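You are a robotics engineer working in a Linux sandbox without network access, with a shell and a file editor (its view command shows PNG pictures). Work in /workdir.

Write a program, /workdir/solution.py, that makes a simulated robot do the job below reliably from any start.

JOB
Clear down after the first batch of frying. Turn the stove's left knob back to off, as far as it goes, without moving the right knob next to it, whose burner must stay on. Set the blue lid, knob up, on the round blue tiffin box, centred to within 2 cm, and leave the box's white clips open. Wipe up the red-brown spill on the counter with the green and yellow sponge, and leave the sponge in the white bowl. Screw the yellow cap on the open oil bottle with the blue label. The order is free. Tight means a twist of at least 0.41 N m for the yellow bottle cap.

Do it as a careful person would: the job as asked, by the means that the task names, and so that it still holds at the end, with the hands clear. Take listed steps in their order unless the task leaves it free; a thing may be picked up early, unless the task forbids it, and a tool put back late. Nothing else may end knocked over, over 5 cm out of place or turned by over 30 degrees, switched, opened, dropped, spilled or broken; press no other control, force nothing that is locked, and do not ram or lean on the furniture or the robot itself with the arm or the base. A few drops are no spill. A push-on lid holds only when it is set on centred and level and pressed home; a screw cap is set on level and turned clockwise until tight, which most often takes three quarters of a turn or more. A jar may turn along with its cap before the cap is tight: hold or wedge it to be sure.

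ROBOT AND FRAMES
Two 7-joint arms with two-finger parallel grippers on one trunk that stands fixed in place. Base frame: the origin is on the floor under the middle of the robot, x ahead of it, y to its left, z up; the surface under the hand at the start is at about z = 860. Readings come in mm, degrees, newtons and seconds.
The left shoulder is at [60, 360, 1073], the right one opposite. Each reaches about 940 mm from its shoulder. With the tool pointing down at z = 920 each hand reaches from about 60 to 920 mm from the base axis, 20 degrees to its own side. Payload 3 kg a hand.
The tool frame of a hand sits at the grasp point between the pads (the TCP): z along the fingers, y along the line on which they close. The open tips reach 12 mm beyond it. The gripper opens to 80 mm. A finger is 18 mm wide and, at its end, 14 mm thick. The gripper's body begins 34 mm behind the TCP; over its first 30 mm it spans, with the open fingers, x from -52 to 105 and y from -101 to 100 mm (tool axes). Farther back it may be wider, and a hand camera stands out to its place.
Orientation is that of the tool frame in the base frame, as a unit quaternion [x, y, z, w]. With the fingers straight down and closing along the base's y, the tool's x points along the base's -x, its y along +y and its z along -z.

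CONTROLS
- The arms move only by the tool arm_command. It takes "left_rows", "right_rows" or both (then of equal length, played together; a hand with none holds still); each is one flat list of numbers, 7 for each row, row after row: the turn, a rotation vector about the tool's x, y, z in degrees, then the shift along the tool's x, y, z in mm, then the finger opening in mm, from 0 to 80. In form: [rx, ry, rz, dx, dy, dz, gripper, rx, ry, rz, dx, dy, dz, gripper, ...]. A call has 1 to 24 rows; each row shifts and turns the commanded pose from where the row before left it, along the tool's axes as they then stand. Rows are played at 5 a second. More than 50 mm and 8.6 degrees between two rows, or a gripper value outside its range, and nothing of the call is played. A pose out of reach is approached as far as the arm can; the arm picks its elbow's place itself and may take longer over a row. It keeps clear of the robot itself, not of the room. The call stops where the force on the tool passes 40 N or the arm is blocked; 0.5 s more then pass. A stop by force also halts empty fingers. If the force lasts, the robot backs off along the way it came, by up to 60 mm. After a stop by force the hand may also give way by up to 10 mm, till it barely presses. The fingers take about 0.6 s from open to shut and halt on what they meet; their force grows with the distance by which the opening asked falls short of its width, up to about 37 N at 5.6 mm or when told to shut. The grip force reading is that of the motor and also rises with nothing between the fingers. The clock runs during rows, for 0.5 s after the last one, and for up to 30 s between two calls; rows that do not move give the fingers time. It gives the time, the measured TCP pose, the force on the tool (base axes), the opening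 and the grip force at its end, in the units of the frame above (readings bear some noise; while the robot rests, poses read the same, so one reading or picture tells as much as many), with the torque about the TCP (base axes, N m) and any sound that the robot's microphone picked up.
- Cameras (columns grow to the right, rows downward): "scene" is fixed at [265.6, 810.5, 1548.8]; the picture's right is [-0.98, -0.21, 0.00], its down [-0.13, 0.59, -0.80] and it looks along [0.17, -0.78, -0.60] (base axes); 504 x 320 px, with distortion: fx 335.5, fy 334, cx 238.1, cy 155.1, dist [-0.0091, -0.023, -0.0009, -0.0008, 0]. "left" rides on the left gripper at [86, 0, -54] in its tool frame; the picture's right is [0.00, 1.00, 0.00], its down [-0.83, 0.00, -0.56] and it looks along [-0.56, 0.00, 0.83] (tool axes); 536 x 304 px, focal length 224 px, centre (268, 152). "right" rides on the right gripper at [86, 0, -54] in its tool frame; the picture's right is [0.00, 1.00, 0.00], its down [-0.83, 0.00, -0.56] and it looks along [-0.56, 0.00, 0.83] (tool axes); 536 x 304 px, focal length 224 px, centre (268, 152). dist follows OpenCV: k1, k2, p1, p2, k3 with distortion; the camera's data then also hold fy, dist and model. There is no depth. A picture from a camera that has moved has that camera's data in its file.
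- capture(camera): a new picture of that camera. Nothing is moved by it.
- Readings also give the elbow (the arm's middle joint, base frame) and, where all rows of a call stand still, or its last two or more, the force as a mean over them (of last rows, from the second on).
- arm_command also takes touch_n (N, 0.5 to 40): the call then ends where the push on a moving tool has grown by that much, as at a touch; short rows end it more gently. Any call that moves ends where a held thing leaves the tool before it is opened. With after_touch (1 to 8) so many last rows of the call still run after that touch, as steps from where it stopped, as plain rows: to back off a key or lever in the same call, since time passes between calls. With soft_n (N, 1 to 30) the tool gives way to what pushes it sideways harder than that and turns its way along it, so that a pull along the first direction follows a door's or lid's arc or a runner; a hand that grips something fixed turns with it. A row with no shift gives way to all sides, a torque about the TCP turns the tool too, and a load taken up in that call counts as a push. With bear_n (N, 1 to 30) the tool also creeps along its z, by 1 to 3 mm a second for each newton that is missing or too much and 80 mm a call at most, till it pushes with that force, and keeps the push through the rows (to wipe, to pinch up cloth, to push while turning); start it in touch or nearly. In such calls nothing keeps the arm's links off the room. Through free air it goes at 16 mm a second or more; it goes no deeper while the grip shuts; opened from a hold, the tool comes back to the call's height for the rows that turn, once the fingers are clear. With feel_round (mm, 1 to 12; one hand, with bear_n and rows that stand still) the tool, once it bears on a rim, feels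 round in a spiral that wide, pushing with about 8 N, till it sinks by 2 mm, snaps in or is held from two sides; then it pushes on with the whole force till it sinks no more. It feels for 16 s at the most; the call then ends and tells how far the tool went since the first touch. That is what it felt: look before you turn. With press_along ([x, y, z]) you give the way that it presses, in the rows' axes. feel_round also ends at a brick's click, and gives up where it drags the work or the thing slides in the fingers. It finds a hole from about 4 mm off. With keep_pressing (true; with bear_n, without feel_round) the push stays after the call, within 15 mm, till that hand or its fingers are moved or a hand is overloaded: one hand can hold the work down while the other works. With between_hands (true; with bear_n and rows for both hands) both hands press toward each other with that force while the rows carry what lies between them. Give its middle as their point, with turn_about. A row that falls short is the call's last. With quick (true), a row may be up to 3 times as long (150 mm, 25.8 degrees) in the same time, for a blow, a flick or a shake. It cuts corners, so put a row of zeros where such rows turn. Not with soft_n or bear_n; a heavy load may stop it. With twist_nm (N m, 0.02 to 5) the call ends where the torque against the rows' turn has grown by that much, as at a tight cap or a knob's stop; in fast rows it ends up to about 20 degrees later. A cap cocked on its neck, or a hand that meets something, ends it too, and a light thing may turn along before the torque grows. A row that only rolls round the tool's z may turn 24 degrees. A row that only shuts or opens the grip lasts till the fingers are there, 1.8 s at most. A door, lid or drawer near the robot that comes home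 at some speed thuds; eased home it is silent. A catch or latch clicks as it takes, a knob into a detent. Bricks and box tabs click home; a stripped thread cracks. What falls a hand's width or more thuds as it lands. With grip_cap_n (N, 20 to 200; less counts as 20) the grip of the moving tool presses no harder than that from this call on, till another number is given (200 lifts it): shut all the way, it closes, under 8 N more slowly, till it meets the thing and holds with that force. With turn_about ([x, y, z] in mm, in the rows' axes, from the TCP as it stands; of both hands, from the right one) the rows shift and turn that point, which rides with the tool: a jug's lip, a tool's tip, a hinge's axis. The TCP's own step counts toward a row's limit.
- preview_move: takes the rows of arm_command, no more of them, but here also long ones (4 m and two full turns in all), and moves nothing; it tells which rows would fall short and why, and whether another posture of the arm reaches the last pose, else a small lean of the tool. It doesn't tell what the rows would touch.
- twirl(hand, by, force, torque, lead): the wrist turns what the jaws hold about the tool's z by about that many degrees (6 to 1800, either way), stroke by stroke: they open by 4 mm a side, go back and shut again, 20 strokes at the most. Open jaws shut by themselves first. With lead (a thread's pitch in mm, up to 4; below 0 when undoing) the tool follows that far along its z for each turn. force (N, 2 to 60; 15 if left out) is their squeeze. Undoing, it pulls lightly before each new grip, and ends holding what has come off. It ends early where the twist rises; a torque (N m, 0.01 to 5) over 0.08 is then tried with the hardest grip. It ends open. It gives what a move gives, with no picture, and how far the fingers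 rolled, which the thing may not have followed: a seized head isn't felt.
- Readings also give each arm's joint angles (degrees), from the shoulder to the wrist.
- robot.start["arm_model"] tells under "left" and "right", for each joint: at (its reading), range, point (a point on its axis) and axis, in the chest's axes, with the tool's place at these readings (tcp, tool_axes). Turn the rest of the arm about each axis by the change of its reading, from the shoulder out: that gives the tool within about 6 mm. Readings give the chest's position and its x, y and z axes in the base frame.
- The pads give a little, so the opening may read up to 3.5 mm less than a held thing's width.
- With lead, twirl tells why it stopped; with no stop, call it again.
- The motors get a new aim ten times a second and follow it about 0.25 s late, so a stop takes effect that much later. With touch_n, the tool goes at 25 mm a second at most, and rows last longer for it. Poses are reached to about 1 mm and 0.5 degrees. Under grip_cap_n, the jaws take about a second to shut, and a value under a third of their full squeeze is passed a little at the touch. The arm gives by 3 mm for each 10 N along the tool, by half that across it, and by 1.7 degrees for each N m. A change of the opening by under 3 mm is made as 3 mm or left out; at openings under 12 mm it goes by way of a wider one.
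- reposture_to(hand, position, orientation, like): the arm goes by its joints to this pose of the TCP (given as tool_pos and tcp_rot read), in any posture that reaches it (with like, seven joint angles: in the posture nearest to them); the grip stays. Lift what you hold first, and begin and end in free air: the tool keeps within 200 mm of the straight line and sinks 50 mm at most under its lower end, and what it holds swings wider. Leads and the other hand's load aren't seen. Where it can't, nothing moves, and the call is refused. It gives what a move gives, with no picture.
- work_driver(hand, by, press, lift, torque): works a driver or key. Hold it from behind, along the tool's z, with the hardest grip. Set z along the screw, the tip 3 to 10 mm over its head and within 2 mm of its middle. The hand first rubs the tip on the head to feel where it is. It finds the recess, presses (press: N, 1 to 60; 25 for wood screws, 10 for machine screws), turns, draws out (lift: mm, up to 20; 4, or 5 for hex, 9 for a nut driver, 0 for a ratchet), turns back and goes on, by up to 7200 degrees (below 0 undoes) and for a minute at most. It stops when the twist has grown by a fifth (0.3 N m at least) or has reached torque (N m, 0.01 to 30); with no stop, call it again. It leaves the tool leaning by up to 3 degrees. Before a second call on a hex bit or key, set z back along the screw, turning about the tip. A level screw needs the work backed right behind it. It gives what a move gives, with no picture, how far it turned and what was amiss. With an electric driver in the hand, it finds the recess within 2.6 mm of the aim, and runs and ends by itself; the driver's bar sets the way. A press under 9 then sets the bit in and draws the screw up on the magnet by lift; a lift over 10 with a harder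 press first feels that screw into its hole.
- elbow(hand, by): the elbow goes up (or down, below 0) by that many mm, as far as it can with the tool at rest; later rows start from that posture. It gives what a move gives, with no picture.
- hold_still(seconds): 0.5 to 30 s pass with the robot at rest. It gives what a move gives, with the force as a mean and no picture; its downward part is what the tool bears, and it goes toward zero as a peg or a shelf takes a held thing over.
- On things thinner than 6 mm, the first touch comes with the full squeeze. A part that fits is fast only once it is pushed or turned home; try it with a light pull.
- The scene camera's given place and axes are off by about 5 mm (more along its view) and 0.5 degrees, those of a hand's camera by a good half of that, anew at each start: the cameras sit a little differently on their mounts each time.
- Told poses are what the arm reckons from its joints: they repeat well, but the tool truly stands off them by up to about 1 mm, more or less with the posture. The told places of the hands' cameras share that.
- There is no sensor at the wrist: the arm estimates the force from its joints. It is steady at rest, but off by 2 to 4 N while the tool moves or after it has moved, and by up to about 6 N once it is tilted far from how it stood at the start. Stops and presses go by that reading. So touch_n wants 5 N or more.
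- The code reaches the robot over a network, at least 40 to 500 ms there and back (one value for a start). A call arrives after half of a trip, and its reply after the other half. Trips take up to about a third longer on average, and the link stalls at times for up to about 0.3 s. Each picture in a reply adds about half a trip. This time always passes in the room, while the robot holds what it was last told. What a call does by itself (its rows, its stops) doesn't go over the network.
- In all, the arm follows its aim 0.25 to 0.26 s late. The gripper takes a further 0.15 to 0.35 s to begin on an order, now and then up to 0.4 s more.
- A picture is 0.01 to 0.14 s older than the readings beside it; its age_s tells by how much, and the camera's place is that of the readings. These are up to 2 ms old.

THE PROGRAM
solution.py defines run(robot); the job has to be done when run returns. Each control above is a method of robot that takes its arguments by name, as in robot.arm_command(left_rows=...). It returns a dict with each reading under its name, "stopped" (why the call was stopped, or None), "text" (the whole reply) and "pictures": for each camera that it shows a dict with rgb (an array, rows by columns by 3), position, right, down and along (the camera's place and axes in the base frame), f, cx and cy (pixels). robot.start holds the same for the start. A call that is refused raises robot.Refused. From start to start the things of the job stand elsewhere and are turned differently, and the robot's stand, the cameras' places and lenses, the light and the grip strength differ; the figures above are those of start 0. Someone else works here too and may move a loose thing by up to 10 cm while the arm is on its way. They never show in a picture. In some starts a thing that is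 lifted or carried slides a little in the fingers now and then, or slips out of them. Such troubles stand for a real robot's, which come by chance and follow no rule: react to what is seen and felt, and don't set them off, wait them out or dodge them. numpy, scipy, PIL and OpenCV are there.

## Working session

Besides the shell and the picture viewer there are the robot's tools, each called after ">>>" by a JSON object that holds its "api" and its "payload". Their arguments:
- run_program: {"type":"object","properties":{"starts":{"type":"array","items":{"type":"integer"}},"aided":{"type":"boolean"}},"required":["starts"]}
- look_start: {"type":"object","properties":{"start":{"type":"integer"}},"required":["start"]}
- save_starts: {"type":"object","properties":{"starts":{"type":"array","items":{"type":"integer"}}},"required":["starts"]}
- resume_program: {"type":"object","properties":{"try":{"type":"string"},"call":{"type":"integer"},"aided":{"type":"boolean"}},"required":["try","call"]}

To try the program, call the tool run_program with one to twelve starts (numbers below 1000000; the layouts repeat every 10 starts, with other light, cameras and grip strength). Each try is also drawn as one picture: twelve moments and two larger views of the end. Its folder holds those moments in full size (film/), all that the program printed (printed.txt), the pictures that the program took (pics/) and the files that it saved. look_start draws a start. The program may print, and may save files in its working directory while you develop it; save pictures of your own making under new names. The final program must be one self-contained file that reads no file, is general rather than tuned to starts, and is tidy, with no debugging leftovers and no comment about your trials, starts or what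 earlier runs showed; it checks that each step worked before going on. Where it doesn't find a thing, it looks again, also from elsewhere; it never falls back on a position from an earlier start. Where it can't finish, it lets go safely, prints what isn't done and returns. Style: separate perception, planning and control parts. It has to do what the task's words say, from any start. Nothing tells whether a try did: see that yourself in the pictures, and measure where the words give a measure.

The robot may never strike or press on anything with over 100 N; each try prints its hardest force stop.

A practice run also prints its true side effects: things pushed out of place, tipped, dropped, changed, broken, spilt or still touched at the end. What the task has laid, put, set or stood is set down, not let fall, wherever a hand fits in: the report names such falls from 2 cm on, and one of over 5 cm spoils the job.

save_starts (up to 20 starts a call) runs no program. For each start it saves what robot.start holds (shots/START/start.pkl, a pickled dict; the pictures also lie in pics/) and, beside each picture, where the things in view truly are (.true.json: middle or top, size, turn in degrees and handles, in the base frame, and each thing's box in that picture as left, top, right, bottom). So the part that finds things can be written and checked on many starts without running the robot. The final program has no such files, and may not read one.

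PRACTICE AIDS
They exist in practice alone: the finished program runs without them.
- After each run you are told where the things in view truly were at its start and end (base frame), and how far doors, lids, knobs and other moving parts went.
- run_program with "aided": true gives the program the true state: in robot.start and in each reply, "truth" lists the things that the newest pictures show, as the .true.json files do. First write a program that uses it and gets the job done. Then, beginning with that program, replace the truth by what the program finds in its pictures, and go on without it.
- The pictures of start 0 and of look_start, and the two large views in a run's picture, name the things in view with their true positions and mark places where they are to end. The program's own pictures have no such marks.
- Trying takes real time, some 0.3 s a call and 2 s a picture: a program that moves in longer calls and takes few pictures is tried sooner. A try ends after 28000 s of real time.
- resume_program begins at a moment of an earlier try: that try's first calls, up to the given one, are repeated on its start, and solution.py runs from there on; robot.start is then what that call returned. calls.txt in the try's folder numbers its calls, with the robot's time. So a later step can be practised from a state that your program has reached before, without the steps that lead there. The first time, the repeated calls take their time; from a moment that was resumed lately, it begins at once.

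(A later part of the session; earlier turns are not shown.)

```bash
cd /workdir && cat src/50_job.py
```

```text
# ======================================================================================
# The job: looking, fetching and setting down
# ======================================================================================

COUNTER_HEIGHT = 860.0
# Further places to look from: ahead, out to the arm's side, height over the counter, and yaw.
LOOKOUTS = [(330, 60, 340, 0), (580, 240, 340, 0), (330, 470, 340, 0), (520, 20, 340, 40), (420, 200, 340, -40)]


class Worker:
    def __init__(self, robot):
        link = Link(robot)
        self.arms = [Arm(link, hand) for hand in HANDS]
        self.arms[0].other, self.arms[1].other = self.arms[::-1]
        self.scene = Scene(COUNTER_HEIGHT)
        self.planner = Planner(self.scene)

    def upper_first(self):
        return sorted(self.arms, key=lambda arm: -arm.pose.p[2])

    def rise(self, arm):
        if arm.way_out:
            pose, arm.way_out = arm.way_out, None
            arm.move(pose, step=15)
        if self.planner.overhead(arm.pose).p[2] > arm.pose.p[2] + 35:
            arm.move(self.planner.overhead(arm.aim))

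    def go(self, arm, plan):
        """Brings the hand to the first pose of a plan."""
        if plan is None:
            raise Trouble(f"the {arm.hand} hand has no clear way there")
        pose, joints = plan.poses[0], plan.joints[0]
        if arm.load:
            arm.move(*self.planner.carry(arm, pose, joints))
        elif distance(arm.pose.p, pose.p) > 3 or np.abs(arm.joints - joints).max() > 4:
            self.rise(arm)
            arm.travel(pose, joints)

    def rest(self, arm):
        self.go(arm, self.planner.stand_by(arm) if arm.load else self.planner.lookout(arm))
        arm.park()

    def recognise(self, views, wanted=(), **options):
        """Notes the things that the views show. Gives the sightings of the wanted ones."""
        elsewhere = self.scene.done_with | {arm.load.name for arm in self.arms if arm.load}
        sightings = {}
        for name in SHAPES:
            known = self.scene.things.get(name)
            if name in elsewhere or not (known or name in wanted):
                continue
            found = [seen for z in self.scene.levels(name)
                     for seen in find(views, name, z, known and known._replace(p=at(known.p, z)), **options)]
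            best = best_of(seen for seen in found if self.scene.allows(seen.thing))
            if best and name in wanted:
                sightings[name] = best
            if best and (name in wanted or best.support > 0.7 and distance(best.thing.p, known.p) > 15):
                self.scene.note(best.thing._replace(yaw=clip_bearing(views, best.thing)) if name == "box" else best.thing)
        return sightings

    def look(self, arm, name):
        return self.recognise([arm.view()], [name], least_shown=0.3).get(name)

    def survey(self):
        """Looks over the whole counter from both resting places. Gives the views."""
        scene = self.scene
        for arm in self.upper_first():
            self.rest(arm)
        views = [arm.view() for arm in self.arms]
        self.recognise(views, SHAPES)
        things = list(scene.things.values())
        on_counter = WORKSPACE.xy[..., 0] > front_edge(views, scene.counter) + 20
        scene.bare_room = WORKSPACE.room(other_things(views, scene.counter, things) | ~on_counter)
        scene.clutter_room = WORKSPACE.room(other_things(views, scene.counter + CLUTTER_HEIGHT - 15, things) & on_counter)
        return views

    def search(self, detect, what):
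        """Looks from place after place until detect finds what it is after in the views taken so far."""
        views = self.survey()
        for lookout, arm in itertools.product(LOOKOUTS, self.arms):
            found = detect(views)
            if found is not None:
                return found
            plan = self.planner.lookout(arm, *lookout)
            if plan and not arm.load:
                self.go(arm, plan)
                views.append(arm.view())
                self.rest(arm)
        raise Trouble(f"the {what} is not to be seen")

    def locate(self, name, afresh=False):
        if afresh:
            self.scene.things.pop(name, None)
        if name not in self.scene.things:
            self.search(lambda views: self.recognise(views[-2:], [name]).get(name), name)
        return self.scene.things[name]

    def calibrate_cameras(self):
        """Each hand looks at a round thing from several sides, which tells how its camera sits on its mount."""
        self.survey()
        for arm in self.arms:
            for _ in range(3):
                thing = min(map(self.locate, ("lid", "bowl")), key=lambda thing: distance(thing.p, arm.model.shoulder))
                sightings = []
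                for plan in self.planner.views_round(arm, thing):
                    self.go(arm, plan)
                    sightings += filter(None, [best_of(find([arm.view()], thing.name, thing.p[2], thing, any_height=True))])
                self.rest(arm)
                mount, counter, misfit = calibrate(sightings, self.scene.counter) if len(sightings) > 3 else (0, 0, np.inf)
                if misfit < 1.0:
                    arm.mount, self.scene.counter = mount, counter
                    break
                self.locate(thing.name, afresh=True)
        self.scene.things.clear()

    def approach(self, arm, name, plan_for):
        """Follows a plan for a thing up to its last pose but one, looking at each and planning anew if the thing
        has been moved. Gives the last pose, set right by the last look; None if there is no plan."""
        for _ in range(5):
            thing = self.locate(name)
            plan = plan_for(thing)
            if plan is None:
                return None
            self.go(arm, plan)
            there, shift = False, np.zeros(3)
            for index, pose in enumerate(plan.poses[:-1]):
                if index:
                    arm.settle(shifted(pose, shift), step=25)
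                if index == 1:
                    arm.way_out = arm.aim
                view = arm.view()
                seen = self.recognise([view], [name], least_shown=0.3)
                now = self.scene.things[name]
                there, shift = bool(seen) or there and is_filled(view, now), now.p - thing.p
                if np.linalg.norm(shift) > 12 or abs(wrap(now.yaw - thing.yaw, 180)) > 10 or index and not there:
                    break
            else:
                return shifted(plan.poses[-1], shift)
            self.rise(arm)
            if not there:
                self.locate(name, afresh=True)
        raise Trouble(f"the {name} could not be closed in on")

    def bring(self, arm, name, plan_for):
        """Carries the load over a thing, and after it if it has been moved. Gives the plan's last pose."""
        for _ in range(4):
            thing = self.locate(name)
            plan = plan_for(thing)
            self.go(arm, plan)
            self.recognise([arm.view(), arm.other.view()], [name], least_shown=0.3)
            if distance(self.scene.things[name].p, thing.p) < 10:
                return plan.poses[-1]
        raise Trouble(f"the {name} could not be closed in on")

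    def pick(self, arm, name, upright):
        """Grasps a thing and lifts it a little."""
        grip = GRIPS[name]
        arm.opening = grip.wide
        pose = self.approach(arm, name, lambda thing: self.planner.grasp(arm, thing, upright))
        if pose is None:
            raise Trouble(f"the {arm.hand} hand has no clear grasp on the {name}")
        arm.settle(backed(pose, NEAR))
        if arm.touch(pose, 4.0, force=10) and distance(arm.pose.p, pose.p) > 5:
            raise Trouble(f"the fingers met something before they were round the {name}")
        arm.grip(grip.shut, most=200 if name == "lid" else 25)
        if not arm.holds(name):
            raise Trouble(f"the fingers closed without the {name}")
        load = held_as(self.scene.things.pop(name), arm.pose)
        arm.load, arm.way_out = load._replace(offset=load.offset * (1, 0, 1)), None
        arm.move(backed(arm.aim, 45), step=12)

    def fetch(self, arm, name, upright=True):
        """Gets a thing into this hand, by way of a better spot if it is out of reach or too close to another."""
        if arm.load and arm.load.name == name:
            return
        helper = arm.other if arm.other.load else self.planner.helper(arm, self.locate(name), upright)
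        if helper:
            if not helper.load:
                self.pick(helper, name, upright=False)
            self.put_aside(helper, arm)
            self.rest(arm.other)
        self.pick(arm, name, upright)

    def check_load(self, arm):
        """Measures where the load sits in the fingers by now; tells whether it looks as it should."""
        pose, load = arm.pose, arm.load
        expected = Thing(load.name, pose.p + pose.R @ load.offset, 0.0)
        seen = fit(arm.view(of_load=True), expected, any_height=True, least_shown=0.3)
        if seen:
            load = held_as(seen.thing, pose)
            arm.load = load._replace(offset=load.offset * (1, 0, 1))
        return seen is not None

    def lower(self, arm, pose):
        """Lowers the load until it bears. Gives how far above the pose that was; None if it met nothing."""
        arm.settle(shifted(pose, 14 * Z), step=15)
        return arm.pose.p[2] - pose.p[2] if arm.touch(shifted(pose, -10 * Z), 1.5) else None

    def let_go(self, arm):
        """Opens the fingers round the load, notes where it stands and backs out."""
        pose, load = arm.pose, arm.load
        self.scene.things[load.name] = Thing(load.name, pose.p + pose.R @ load.offset, bearing(pose.R[:, 0]))
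        arm.release(min(GRIPS[load.name].wide, 72))
        arm.move(backed(arm.aim, 60), step=15)

    def put_aside(self, arm, taker):
        plan = self.planner.put_aside(arm, taker)
        self.go(arm, plan)
        self.lower(arm, plan.poses[-1])
        name = arm.load.name
        self.let_go(arm)
        self.scene.things[name].p[2] = self.scene.counter

    def make_safe(self):
        """After trouble: sets down what is held, lets go of the rest and brings both hands clear."""
        for arm in self.upper_first():
            with contextlib.suppress(Trouble):
                if not arm.load:
                    arm.release(80 if arm.gap > 50 else 60)
                    self.rest(arm)
        for arm in self.arms:
            with contextlib.suppress(Trouble):
                if arm.load:
                    self.put_aside(arm, arm)
                self.rest(arm)
```

```bash
cd /workdir && cat src/60_steps.py
```

```text
# ======================================================================================
# The job: its steps
# ======================================================================================

CAP_TORQUE, CAP_LEAD = 0.65, 3.5
WIPING_FORCE = 6.0
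ONE_DROP, FEW_DROPS = 20, 70  # In cells of the map of stains.
ATTEMPTS = 7


def find_knob(worker, arm):
    """Looks along the back of the counter for the stove's panel. Gives the views that show it."""
    scene, views = worker.scene, []
    for x, y in ((690, 200), (690, 40), (620, -100), (740, 120), (600, 330)):
        plan = worker.planner.reach(arm, Pose(np.array([x, y, scene.counter + CRUISE]), facing(0, 25)))
        if plan:
            worker.go(arm, plan)
            views.append(arm.view())
            scene.knob = find_left_knob(views[-3:], scene.counter) if len(views) > 1 else None
            if scene.knob is not None:
                return views[-3:]
    raise Trouble("the stove's knobs are not to be seen")


def sweep_bar(arm, knob, R, angle):
    """Feels for the front of the bar, then gets a fingertip behind its upper end and pushes that over and down.
    Tells whether the knob came up against its stop."""
    def place(ahead, right, up):
        return knob_pose(knob, R, arm.opening, ahead, right, up)

    arm.settle(place(-14, 0, 0), step=12)
    if not arm.touch(place(10, 0, 0), 0.6):
        return False
    front = arm.pose.p[0] - place(0, 0, 0).p[0]
    behind_bar = 17.5 * heading(175 - angle)
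    arm.move(place(front - 5, 0, 0), step=5)
    arm.settle(place(front - 5, *behind_bar), step=8)
    stopped = False
    if not (arm.touch(place(front + 3.5, *behind_bar), 2, force=10) or arm.touch(place(front + 3.5, 15, 10), 2.5, force=18)):
        end = place(front + 3.5, 15, -12)
        stopped = arm.touch(end, 1.0, force=14) or distance(arm.pose.p, end.p) > 4
    arm.play([shifted(arm.aim, 7 * Z), shifted(arm.aim, 11 * Z - 18 * X)], 4)
    return stopped


def turn_knob_off(worker):
    scene, arm = worker.scene, worker.arms[0]
    worker.survey()
    views = find_knob(worker, arm)
    plan, gap = worker.planner.knob(arm, scene.knob)
    worker.go(arm, plan)
    arm.grip(gap)
    before = plan.poses[1]
    arm.move(before, step=25)
    arm.way_out, at_stop = before, False
    for attempt in range(4):
        view = arm.view()
        knob = find_left_knob([views[0], views[-1], view, view], scene.counter, scene.knob)
        if knob is None:
            raise Trouble("the knobs do not show from close by")
        scene.knob = knob
        angle = bar_angle(view, knob)
        if at_stop and abs(angle - BAR_AT_OFF) < 7:
            return
        if attempt < 3:
            at_stop = sweep_bar(arm, knob, before.R, angle)
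            arm.move(before, step=15)
    raise Trouble("the knob's bar does not point to off")


def rub(arm, over_landing, dabs, laps, lowest):
    """Dabs, so that the liquid is soaked up rather than pushed about, then rubs round.
    The sponge creeps up in the fingers as it is pressed on, so they are kept from going under lowest."""
    def press(poses):
        bearing_down = {"bear_n": WIPING_FORCE} if arm.pose.p[2] > lowest + 1.5 else {}
        arm.play([Pose(at(pose.p, max(arm.aim.p[2], lowest)), pose.R) for pose in poses], 12, **bearing_down)

    def skim_to(pose):
        arm.move(*(Pose(at(p, level + 8), pose.R) for p in (arm.aim.p, pose.p)), step=12)

    level = dabs[0].p[2]
    for dab in dabs:
        skim_to(dab)
        if arm.touch(shifted(dab, -2 * Z), 2.5, force=10) and arm.pose.p[2] > level + 4:
            raise Trouble("the sponge met something above the counter")
        press([dab] * 8)
    for first in range(0, len(laps), 9):
        press(laps[first:first + 9])
    arm.load = slid(arm.load, max(level - 3 - arm.pose.p[2], 0))
    skim_to(over_landing)
    arm.move(over_landing, step=15)


def wipe_spill(worker):
    scene, planner = worker.scene, worker.planner

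    def stains_in(views):
        return find_stains(views, scene.spill, scene.counter, scene.things.values())

    if not scene.rubbed:
        scene.spill = worker.search(lambda views: find_spill(views, scene.counter, scene.things.values()), "spill")
    stains = worker.search(stains_in, "spill")
    if not scene.rubbed and len(stains) <= FEW_DROPS:
        stains = np.array([scene.spill + size * heading(a) for size in (15, 30) for a in range(0, 360, 6)])
    for name in ("sponge", "bowl", "box"):
        worker.locate(name)
    arm = len(stains) > ONE_DROP and planner.wiper(worker.arms, stains)
    lowest = scene.counter + 15
    for _ in range(5):
        if not arm or len(stains) <= ONE_DROP:
            break
        worker.fetch(arm, "sponge")
        worker.recognise([arm.other.view()])
        plan = planner.wipe(arm, stains)
        if plan is None or plan.poses[-1].p[2] < lowest + 4:
            break
        worker.go(arm, plan)
        scene.rubbed = True
        rub(arm, plan.poses[0], plan.poses[1:-len(LAPS)], plan.poses[-len(LAPS):], lowest)
        above, views = planner.overhead(load_pose(arm.load, at(scene.spill, scene.counter), arm.aim.R), 15), []
        for ahead in (25, -70):
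            arm.move(Pose(at(arm.aim.p, above.p[2]), above.R), shifted(above, ahead * above.R[:, 0]))
            views.append(arm.view())
        stains = stains_in(views)
        if stains is None:
            stains = worker.search(stains_in, "spill")
    if len(stains) > FEW_DROPS:
        raise Trouble("stains are left on the counter")


def stow_sponge(worker):
    scene, planner = worker.scene, worker.planner
    views = [] if any(arm.load for arm in worker.arms) else worker.survey()
    arm = nearest(worker.arms, worker.locate("bowl").p)
    if not views or not lies_in_bowl(views[worker.arms.index(arm)], scene.things["bowl"]):
        worker.fetch(arm, "sponge")
        pose = worker.bring(arm, "bowl", lambda bowl: planner.put_in_bowl(arm, bowl))
        arm.move(shifted(pose, 25 * Z), step=15)
        if arm.touch(pose, 2.5) and arm.pose.p[2] > pose.p[2] + 14:
            raise Trouble("the sponge met something above its place in the bowl")
        worker.let_go(arm)
        del scene.things["sponge"]
        arm.move(shifted(arm.aim, 80 * Z))
        if not lies_in_bowl(arm.view(), scene.things["bowl"]):
            raise Trouble("the sponge is not in the bowl")
    scene.put_away("sponge")


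def seat_cap(worker, arm, bottle):
    """Sets the held cap on the neck, feeling round for it if it lands on the rim."""
    across, along = arm.other.pose.R.T[1:] * (1, 1, 0)
    for aside in (0 * along, 4.5 * along, -4.5 * along, 4.5 * across, -4.5 * across):
        worker.check_load(arm)
        seated = load_pose(arm.load, bottle.p + CAP_SEAT * Z + aside, arm.aim.R)
        arm.settle(shifted(seated, 22 * Z), step=10)
        if arm.touch(shifted(seated, -8 * Z), 1.0):
            if arm.pose.p[2] > seated.p[2] + 4.5:
                arm.stay(4, bear_n=10, feel_round=6)
            if arm.pose.p[2] < seated.p[2] + 4.5:
                return
        arm.move(Pose(at(arm.aim.p, seated.p[2] + 40), arm.aim.R), step=8)
    raise Trouble("the cap does not go onto the neck")


def screw_cap_on(worker):
    scene, planner = worker.scene, worker.planner
    worker.survey()
    holder, arm = worker.arms
    if planner.hold_bottle(holder, worker.locate("bottle")) is None:
        holder, arm = arm, holder
    worker.fetch(arm, "cap")
    worker.rest(arm)
    holder.opening = 80
    pose = worker.approach(holder, "bottle", lambda bottle: planner.hold_bottle(holder, bottle))
    if pose is None:
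        raise Trouble("there is no clear way to hold the bottle")
    bottle = scene.things["bottle"]
    holder.move(pose, step=8)
    holder.grip(0)
    if not 50 < holder.gap < 76:
        raise Trouble("the fingers closed without the bottle")
    holder.park()
    worker.go(arm, planner.put(arm, bottle.p + NECK_TOP * Z, ("bottle",), hover=40))
    seat_cap(worker, arm, bottle)
    cap = arm.pose.p + arm.pose.R @ arm.load.offset
    arm.release(48)
    arm.settle(Pose(cap + GRIPS["cap"].height * Z, arm.aim.R), step=3)
    total, tight = 0.0, False
    for _ in range(3):
        rolled, tight = arm.twirl(720, CAP_LEAD, CAP_TORQUE)
        total += rolled
        if tight:
            break
    arm.grip(60)
    arm.move(shifted(arm.aim, 60 * Z), step=15)
    # The squeezed bottle springs back, and would rock if the fingers did not stay close round it at first.
    holder.grip(70)
    holder.grip(80)
    if not tight or total < 180:
        raise Trouble("the cap did not screw down")
    scene.put_away("cap")


def close_box(worker):
    scene, planner = worker.scene, worker.planner
    worker.survey()
    arm = nearest(worker.arms, worker.locate("box").p)
    # The lid hides the box from the hand that carries it, so the box is measured first.
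    worker.go(arm, planner.view_over(arm, scene.things["box"]))
    worker.look(arm, "box")
    seat = scene.things["box"].p + LID_SEAT * Z
    worker.fetch(arm, "lid", upright=False)
    worker.go(arm, planner.put(arm, seat, ("box",), hover=110))
    worker.recognise([arm.other.view()])
    if distance(scene.things["box"].p[:2], seat[:2]) > 12:
        raise Trouble("the box has been moved")
    worker.check_load(arm)
    high = worker.lower(arm, load_pose(arm.load, seat, arm.aim.R))
    if high is None or high > 9:
        raise Trouble("the lid does not meet the box where it should")
    worker.let_go(arm)
    arm.move(shifted(arm.aim, 50 * Z))
    seen = worker.look(arm, "lid")
    if not seen or distance(seen.thing.p, seat) > 9:
        raise Trouble("the lid does not sit in the middle of the box")


STEPS = [("calibrate the hand cameras", Worker.calibrate_cameras),
         ("turn the left knob off", turn_knob_off),
         ("wipe up the spill", wipe_spill),
         ("leave the sponge in the bowl", stow_sponge),
         ("screw the cap on the oil bottle", screw_cap_on),
         ("set the lid on the box", close_box)]


def run(robot):
    worker = Worker(robot)
    for what, step in STEPS:
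        for _ in range(ATTEMPTS):
            try:
                step(worker)
            except Trouble as trouble:
                print(f"Trying to {what}: {trouble}.")
                worker.make_safe()
            else:
                print(f"Done: {what}.")
                break
        else:
            print(f"NOT DONE: {what}.")
    worker.make_safe()
```

```bash
cd /workdir && cat src/26_stove.py src/30_model.py src/40_control.py
```

```text
# ======================================================================================
# Perception: the stove's knobs, which sit on an upright panel that faces the robot
# ======================================================================================

KNOB_SPACING = 90.0
BAR_STANDOFF = 25.0
BAR_AT_OFF = 120.0
# The white lettering and dots round a knob: to the right, up, width and height.
KNOB_MARKS = [(-30.5, 16.5, 11, 4.5), (-30.5, -16.5, 12, 4.5), (26.5, -19, 11, 4),
              (-20, 11.5, 2.5, 2.5), (-20, -11.5, 2.5, 2.5), (15, -18, 2.5, 2.5)]
PANEL_LEFT, PANEL_RIGHT, PANEL_HALF_HEIGHT = -48.0, 132.0, 23.0


def panel_pattern(cell):
    """How the panel looks round its two knobs."""
    fine = 0.25
    right, up = np.meshgrid(np.arange(PANEL_LEFT, PANEL_RIGHT, fine),
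                            np.arange(PANEL_HALF_HEIGHT, -PANEL_HALF_HEIGHT, -fine))
    pattern = np.zeros(right.shape, np.float32)
    for knob in (0, KNOB_SPACING):
        pattern[np.hypot(right - knob, up) < 20] = -0.35
        for r, u, width, height in KNOB_MARKS:
            pattern[(np.abs(right - knob - r) < width / 2) & (np.abs(up - u) < height / 2)] = 1.0
    return cv2.GaussianBlur(pattern, (0, 0), cell / fine * 0.8)[::int(cell / fine), ::int(cell / fine)]


def log_brightness(view):
    return np.log(view.rgb.astype(np.float32).mean(-1) + 12)


def match_panel(views, low, high, cell, depth_step):
    """The place within a box for the left knob's foot at which the views best show the panel, and how well."""
    pattern = panel_pattern(cell)
    y, z = np.meshgrid(np.arange(high[1] - PANEL_LEFT, low[1] - PANEL_RIGHT, -cell),
                       np.arange(high[2] + PANEL_HALF_HEIGHT, low[2] - PANEL_HALF_HEIGHT, -cell))
    images = [log_brightness(view) for view in views]
    best = (-1.0, None)
    for x in np.arange(low[0], high[0], depth_step):
        score = 0.0
        for view, image in zip(views, images):
            level, shows = view.read(image, np.dstack([np.full(y.shape, x), y, z]))
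            whole = cv2.matchTemplate(shows.astype(np.float32), np.ones_like(pattern), cv2.TM_CCORR) > 0.97 * pattern.size
            score = score + whole * cv2.matchTemplate(level.astype(np.float32), pattern, cv2.TM_CCOEFF_NORMED)
        row, column = np.unravel_index(np.argmax(score), score.shape)
        if score[row, column] / len(views) > best[0]:
            best = (score[row, column] / len(views), np.array([x, high[1] - column * cell, high[2] - row * cell]))
    return best


def find_left_knob(views, counter, expected=None):
    """Where the left knob's axis meets the panel; None if the views do not show both knobs."""
    if expected is None:
        expected = match_panel(views, (650, -400, counter + 20), (1100, 500, counter + 110), 2.0, 5.0)[1]
    score, knob = match_panel(views, expected - (12, 8, 8), expected + (12, 8, 8), 0.5, 1.0)
    return knob if score > 0.45 else None


def bar_angle(view, knob):
    """How far the knob's bar is turned clockwise from upright."""
    angles = np.arange(-45, 135, 1.5)
    along, across = np.meshgrid(np.arange(-13, 13.1, 1.0), np.arange(-6, 6.1, 0.5))
    image, strength = log_brightness(view), []
    for angle in angles:
        points = np.dstack([np.full(along.shape, -BAR_STANDOFF), across, along]) @ turn(X, angle).T + knob
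        strength.append((np.diff(np.median(view.read(image, points)[0], axis=1)) ** 2).sum())
    return float(angles[np.argmax(ndimage.gaussian_filter1d(strength, 1.5, mode="wrap"))])


# ======================================================================================
# Planning: the robot's body and what it has to keep clear of
# ======================================================================================

def specks(points):
    """The points as balls (x, y, z, radius) of no size."""
    return np.c_[points, np.zeros(len(points))]


HAND_BODY = np.vstack([
    specks(box_points((-20, 20), (-101, 101), (-100, -34))),
    specks(box_points((-52, -30), (-20, 20), (-84, -44))),
    [[92, 0, -66, 20], [65, 0, -78, 9], [45, 0, -88, 9]],
    [[0, 68, -126, 25], [0, -95, -113, 13], [0, -68, -118, 12]],
    [[32 * np.cos(a), 32 * np.sin(a), -116, 13] for a in np.arange(0, 6.2, 0.52)],
    [[0, 0, -z, 46] for z in (150, 175, 200, 225, 250)],
])


def finger_balls(gap):
    one = [[x, gap / 2 + y, z, 7] for x in (-3, 3) for y, z in ((7, 5), (8, -6), (14, -17), (19, -28))]
    return np.vstack([one, np.multiply(one, [1, -1, 1, 1])])


def finger_hulls(gap):
    one = np.array([[x, gap / 2 + y, z] for x in (-10, 10) for y, z in ((0, 13), (15, 13), (5, -34), (30, -34))])
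    return [one, one * [1, -1, 1]]


def placed(balls, pose):
    return np.c_[balls[:, :3] @ pose.R.T + pose.p, balls[:, 3]]


class ArmModel:
    """Forward and inverse kinematics of one arm, and its shape as a set of balls."""

    def __init__(self, start, hand):
        model = start["arm_model"][hand]
        chest_axes = np.array(start["chest axes"])
        self.rest = np.array(model["at"])
        self.limits = np.array(model["range"])
        self.points = np.array(model["point"]) @ chest_axes + start["chest position"]
        self.axes = np.array([unit(a) for a in np.array(model["axis"]) @ chest_axes])
        self.tool = Pose(np.array(model["tcp"]) @ chest_axes + start["chest position"],
                         Rotation.from_matrix((np.array(model["tool_axes"]) @ chest_axes).T).as_matrix())
        self.shoulder = self.points[0]

    def forward(self, q):
        steps = Rotation.from_rotvec(self.axes * np.radians(q - self.rest)[:, None]).as_matrix()
        R, t = np.eye(3), np.zeros(3)
        points, axes = np.empty((7, 3)), np.empty((7, 3))
        for i, step in enumerate(steps):
            points[i], axes[i] = R @ self.points[i] + t, R @ self.axes[i]
            t = t + R @ (self.points[i] - step @ self.points[i])
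            R = R @ step
        return Pose(R @ self.tool.p + t, R @ self.tool.R), points, axes

    def follow(self, pose, q):
        """Joint angles for a pose, reached from q with the third joint kept; None if there are none."""
        q = np.array(q, float)
        low, high = self.limits[:, 0] + 5, self.limits[:, 1] - 5
        low[3] = 38.0
        last = np.inf
        for i in range(40):
            now, points, axes = self.forward(q)
            miss = np.r_[(pose.p - now.p) / 300, Rotation.from_matrix(pose.R @ now.R.T).as_rotvec()]
            size = np.abs(miss).max()
            if size < 1e-3:
                return q
            if i > 8 and size > 0.98 * last:
                break
            last = size
            J = np.vstack([np.cross(axes, now.p - points).T / 300, axes.T])
            J[:, 2] = 0
            step = J.T @ np.linalg.solve(J @ J.T + 1e-4 * np.eye(6), miss)
            q = np.clip(q + np.degrees(step) * min(1, 0.5 / np.abs(step).max()), low, high)
        return None

    def posture(self, pose, swivel=0.0):
        """Joint angles for a pose with the elbow up; None if it is out of reach that way."""
        reach = pose.p - 200 * pose.R[:, 2] - self.shoulder
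        side = np.sign(self.axes[0, 2])
        q = np.array([side * bearing(reach), 10.0, swivel, 110.0, 0.0, 70.0, 0.0])
        for _ in range(2):
            now = self.forward(q)[0]
            tip = Rotation.align_vectors([pose.R[:, 2]], [now.R[:, 2]])[0].as_matrix()
            roll = bearing((pose.R.T @ tip @ now.R)[:, 0])
            spin = np.sign(self.forward(q)[2][6] @ now.R[:, 2])
            middle = self.limits[6].mean()
            q[6] = middle + wrap(q[6] - spin * roll - middle)
            found = self.follow(pose, q)
            if found is not None:
                return found
            q[[1, 3, 5]] = 40.0, 70.0, 50.0
        return None

    def links(self, q):
        """The balls of the upper arm, forearm and wrist."""
        pose, points, axes = self.forward(q)
        elbow, wrist, across = points[3], points[5], axes[5]
        back = axes[4] * np.sign(axes[4] @ (elbow - wrist))
        balls = [[*(points[1] + t * (points[2] - points[1])), 68] for t in (0.3, 0.55, 0.8)]
        balls += [[*(elbow + t * axes[3]), 62] for t in (-50, 0, 50)]
        balls += [[*(wrist + b * back - s * across), r] for b, s, r in (
            (330, 0, 62), (280, 0, 60), (230, 0, 60), (185, 45, 54), (140, 75, 38), (100, 85, 38), (55, 90, 42),
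            (0, 78, 56), (0, 35, 52), (0, -12, 54))]
        balls.append([*((wrist + pose.p - 207 * pose.R[:, 2]) / 2), 48])
        return np.array(balls)

    def trace(self, poses, swivel):
        """Joint angles for each of several poses that follow one another; None if one is out of reach."""
        joints = [self.posture(poses[0], swivel)]
        for pose in poses[1:]:
            if joints[-1] is not None:
                joints.append(self.follow(pose, joints[-1]))
        return None if joints[-1] is None else joints


def post_clearance(balls, xy, radius, top):
    """Least distance between a set of balls, or each of several sets, and an upright cylinder."""
    out = np.sqrt((balls[..., 0] - xy[0]) ** 2 + (balls[..., 1] - xy[1]) ** 2) - radius
    up = balls[..., 2] - top
    gap = np.where((out > 0) & (up > 0), np.sqrt(out ** 2 + up ** 2), np.maximum(out, up))
    return (gap - balls[..., 3]).min(-1)


# ======================================================================================
# Control
# ======================================================================================

class Trouble(Exception):
    """A step did not go as planned."""


class Link:
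    """The robot and its latest readings."""

    def __init__(self, robot):
        self.robot, self.readings = robot, robot.start

    def call(self, control, **arguments):
        try:
            self.readings = getattr(self.robot, control)(**arguments)
        except self.robot.Refused as refusal:
            raise Trouble(f"{control} was refused: {refusal}") from refusal
        return self.readings

    def picture(self, camera):
        return self.robot.capture(camera=camera)["pictures"][camera]


class Arm:
    ROWS_PER_CALL, TURN_PER_ROW = 24, 8.0

    def __init__(self, link, hand):
        self.link, self.hand = link, hand
        self.model = ArmModel(link.robot.start, hand)
        self.aim, self.opening = self.pose, 80.0
        self.mount = np.zeros(6)
        self.load = None
        self.way_out = None
        self.other = None
        self.parked = None

    def reading(self, name):
        return self.link.readings[f"{self.hand}_{name}"]

    @property
    def pose(self):
        return Pose(np.array(self.reading("tool_pos"), float), Rotation.from_quat(self.reading("tcp_rot")).as_matrix())

    @property
    def joints(self):
        return np.array(self.reading("joint angles"), float)

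    @property
    def gap(self):
        return self.reading("finger_gap")

    def park(self):
        """Marks the room that the arm now takes up as the room that the other one has to keep out of."""
        self.parked = np.vstack([self.model.links(self.joints), placed(HAND_BODY, self.pose)])

    def holds(self, name):
        return GRIPS[name].least_gap < self.gap < 50 and self.reading("finger_force") > 2.5

    def view(self, of_load=False):
        covers = finger_hulls(self.gap) + ([self.load.points * (1.08, 1.08, 1.25)] if self.load and not of_load else [])
        pose = self.pose
        return View(self.link.picture(self.hand), self.mount, [cover @ pose.R.T + pose.p for cover in covers])

    def rows_through(self, poses, step):
        """Rows from the commanded pose through these, each with the pose that it leads to."""
        now, rows = self.aim, []
        for pose in poses:
            spin = Rotation.from_matrix(now.R.T @ pose.R).as_rotvec(degrees=True)
            count = max(1, int(np.ceil(max(distance(pose.p, now.p) / step, np.linalg.norm(spin) / self.TURN_PER_ROW))))
            shift, rotation = (pose.p - now.p) / count, Rotation.from_rotvec(spin / count, degrees=True).as_matrix()
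            for _ in range(count):
                row = [*(spin / count), *(shift @ now.R), self.opening]
                now = Pose(now.p + shift, now.R @ rotation)
                rows.append((row, now))
        return rows

    def play(self, poses, step, retries=4, **options):
        """Goes through the poses; tells whether it was stopped on the way."""
        rows = self.rows_through(poses, step)
        for first in range(0, len(rows), self.ROWS_PER_CALL):
            batch = rows[first:first + self.ROWS_PER_CALL]
            reply = self.link.call("arm_command", **options,
                                   **{f"{self.hand}_rows": [float(value) for row, _ in batch for value in row]})
            self.aim = batch[-1][1]
            astray = distance(self.aim.p, self.pose.p) > (15 if "bear_n" in options else 8)
            if reply["stopped"] or astray:
                break
        if reply["stopped"] or "bear_n" in options or distance(self.aim.p, self.pose.p) > 2:
            self.aim = self.pose
        if self.load and not self.holds(self.load.name):
            name, self.load = self.load.name, None
            raise Trouble(f"the {name} slipped out of the {self.hand} hand")
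        # A soft load that settles in the fingers can pass for one that has left them.
        alarm = re.search(r"row (\d+).*left the tool", str(reply["stopped"]))
        if alarm and self.load and retries:
            rest = rows[first + min(int(alarm.group(1)), len(batch)) - 1:]
            return self.play([pose for _, pose in rest], step, retries - 1, **options)
        return bool(reply["stopped"]) or astray

    def move(self, *poses, step=None):
        """Goes through the poses in free air."""
        stopped = self.play(poses, step or (25 if self.load else 40))
        if stopped and distance(self.pose.p, poses[-1].p) > 8:
            raise Trouble(f"the {self.hand} hand was stopped short: {self.link.readings['stopped'] or 'out of reach'}")

    def settle(self, pose, step=20):
        """Goes to a pose and takes out what error is left."""
        self.move(pose, step=step)
        if distance(self.pose.p, pose.p) > 0.9:
            self.aim = self.pose
            self.move(pose)

    def touch(self, pose, step, force=6.0):
        """Goes toward a pose until it meets something; tells whether it did."""
        return self.play([pose], step, touch_n=force)

    def stay(self, rows, **options):
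        return self.play([self.aim] * rows, 1.0, **options)

    def grip(self, opening, most=200.0):
        self.opening = opening
        self.stay(1, grip_cap_n=most)

    def release(self, opening):
        self.load = None
        self.grip(opening)

    def travel(self, pose, joints):
        """Goes by the joints to a pose high over the counter, in the planned posture."""
        self.link.call("reposture_to", hand=self.hand, position=pose.p.tolist(), like=joints.tolist(),
                       orientation=Rotation.from_matrix(pose.R).as_quat().tolist())
        arrived = distance(self.pose.p, pose.p) < 8
        self.aim = pose if arrived else self.pose
        if not arrived:
            raise Trouble(f"the {self.hand} hand did not get to where it was sent")

    def twirl(self, degrees, lead, torque):
        """Turns what is between the fingers. Gives how far they rolled and whether the torque was reached."""
        self.load = None
        text = self.link.call("twirl", hand=self.hand, by=degrees, force=20, lead=lead, torque=torque)["text"]
        self.aim, self.opening = self.pose, float(np.clip(self.gap, 0, 80))
        rolled = re.search(r"fingers rolled: (-?[\d.]+)", text)
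        return abs(float(rolled.group(1))) if rolled else 0.0, "rose to the torque" in text
```

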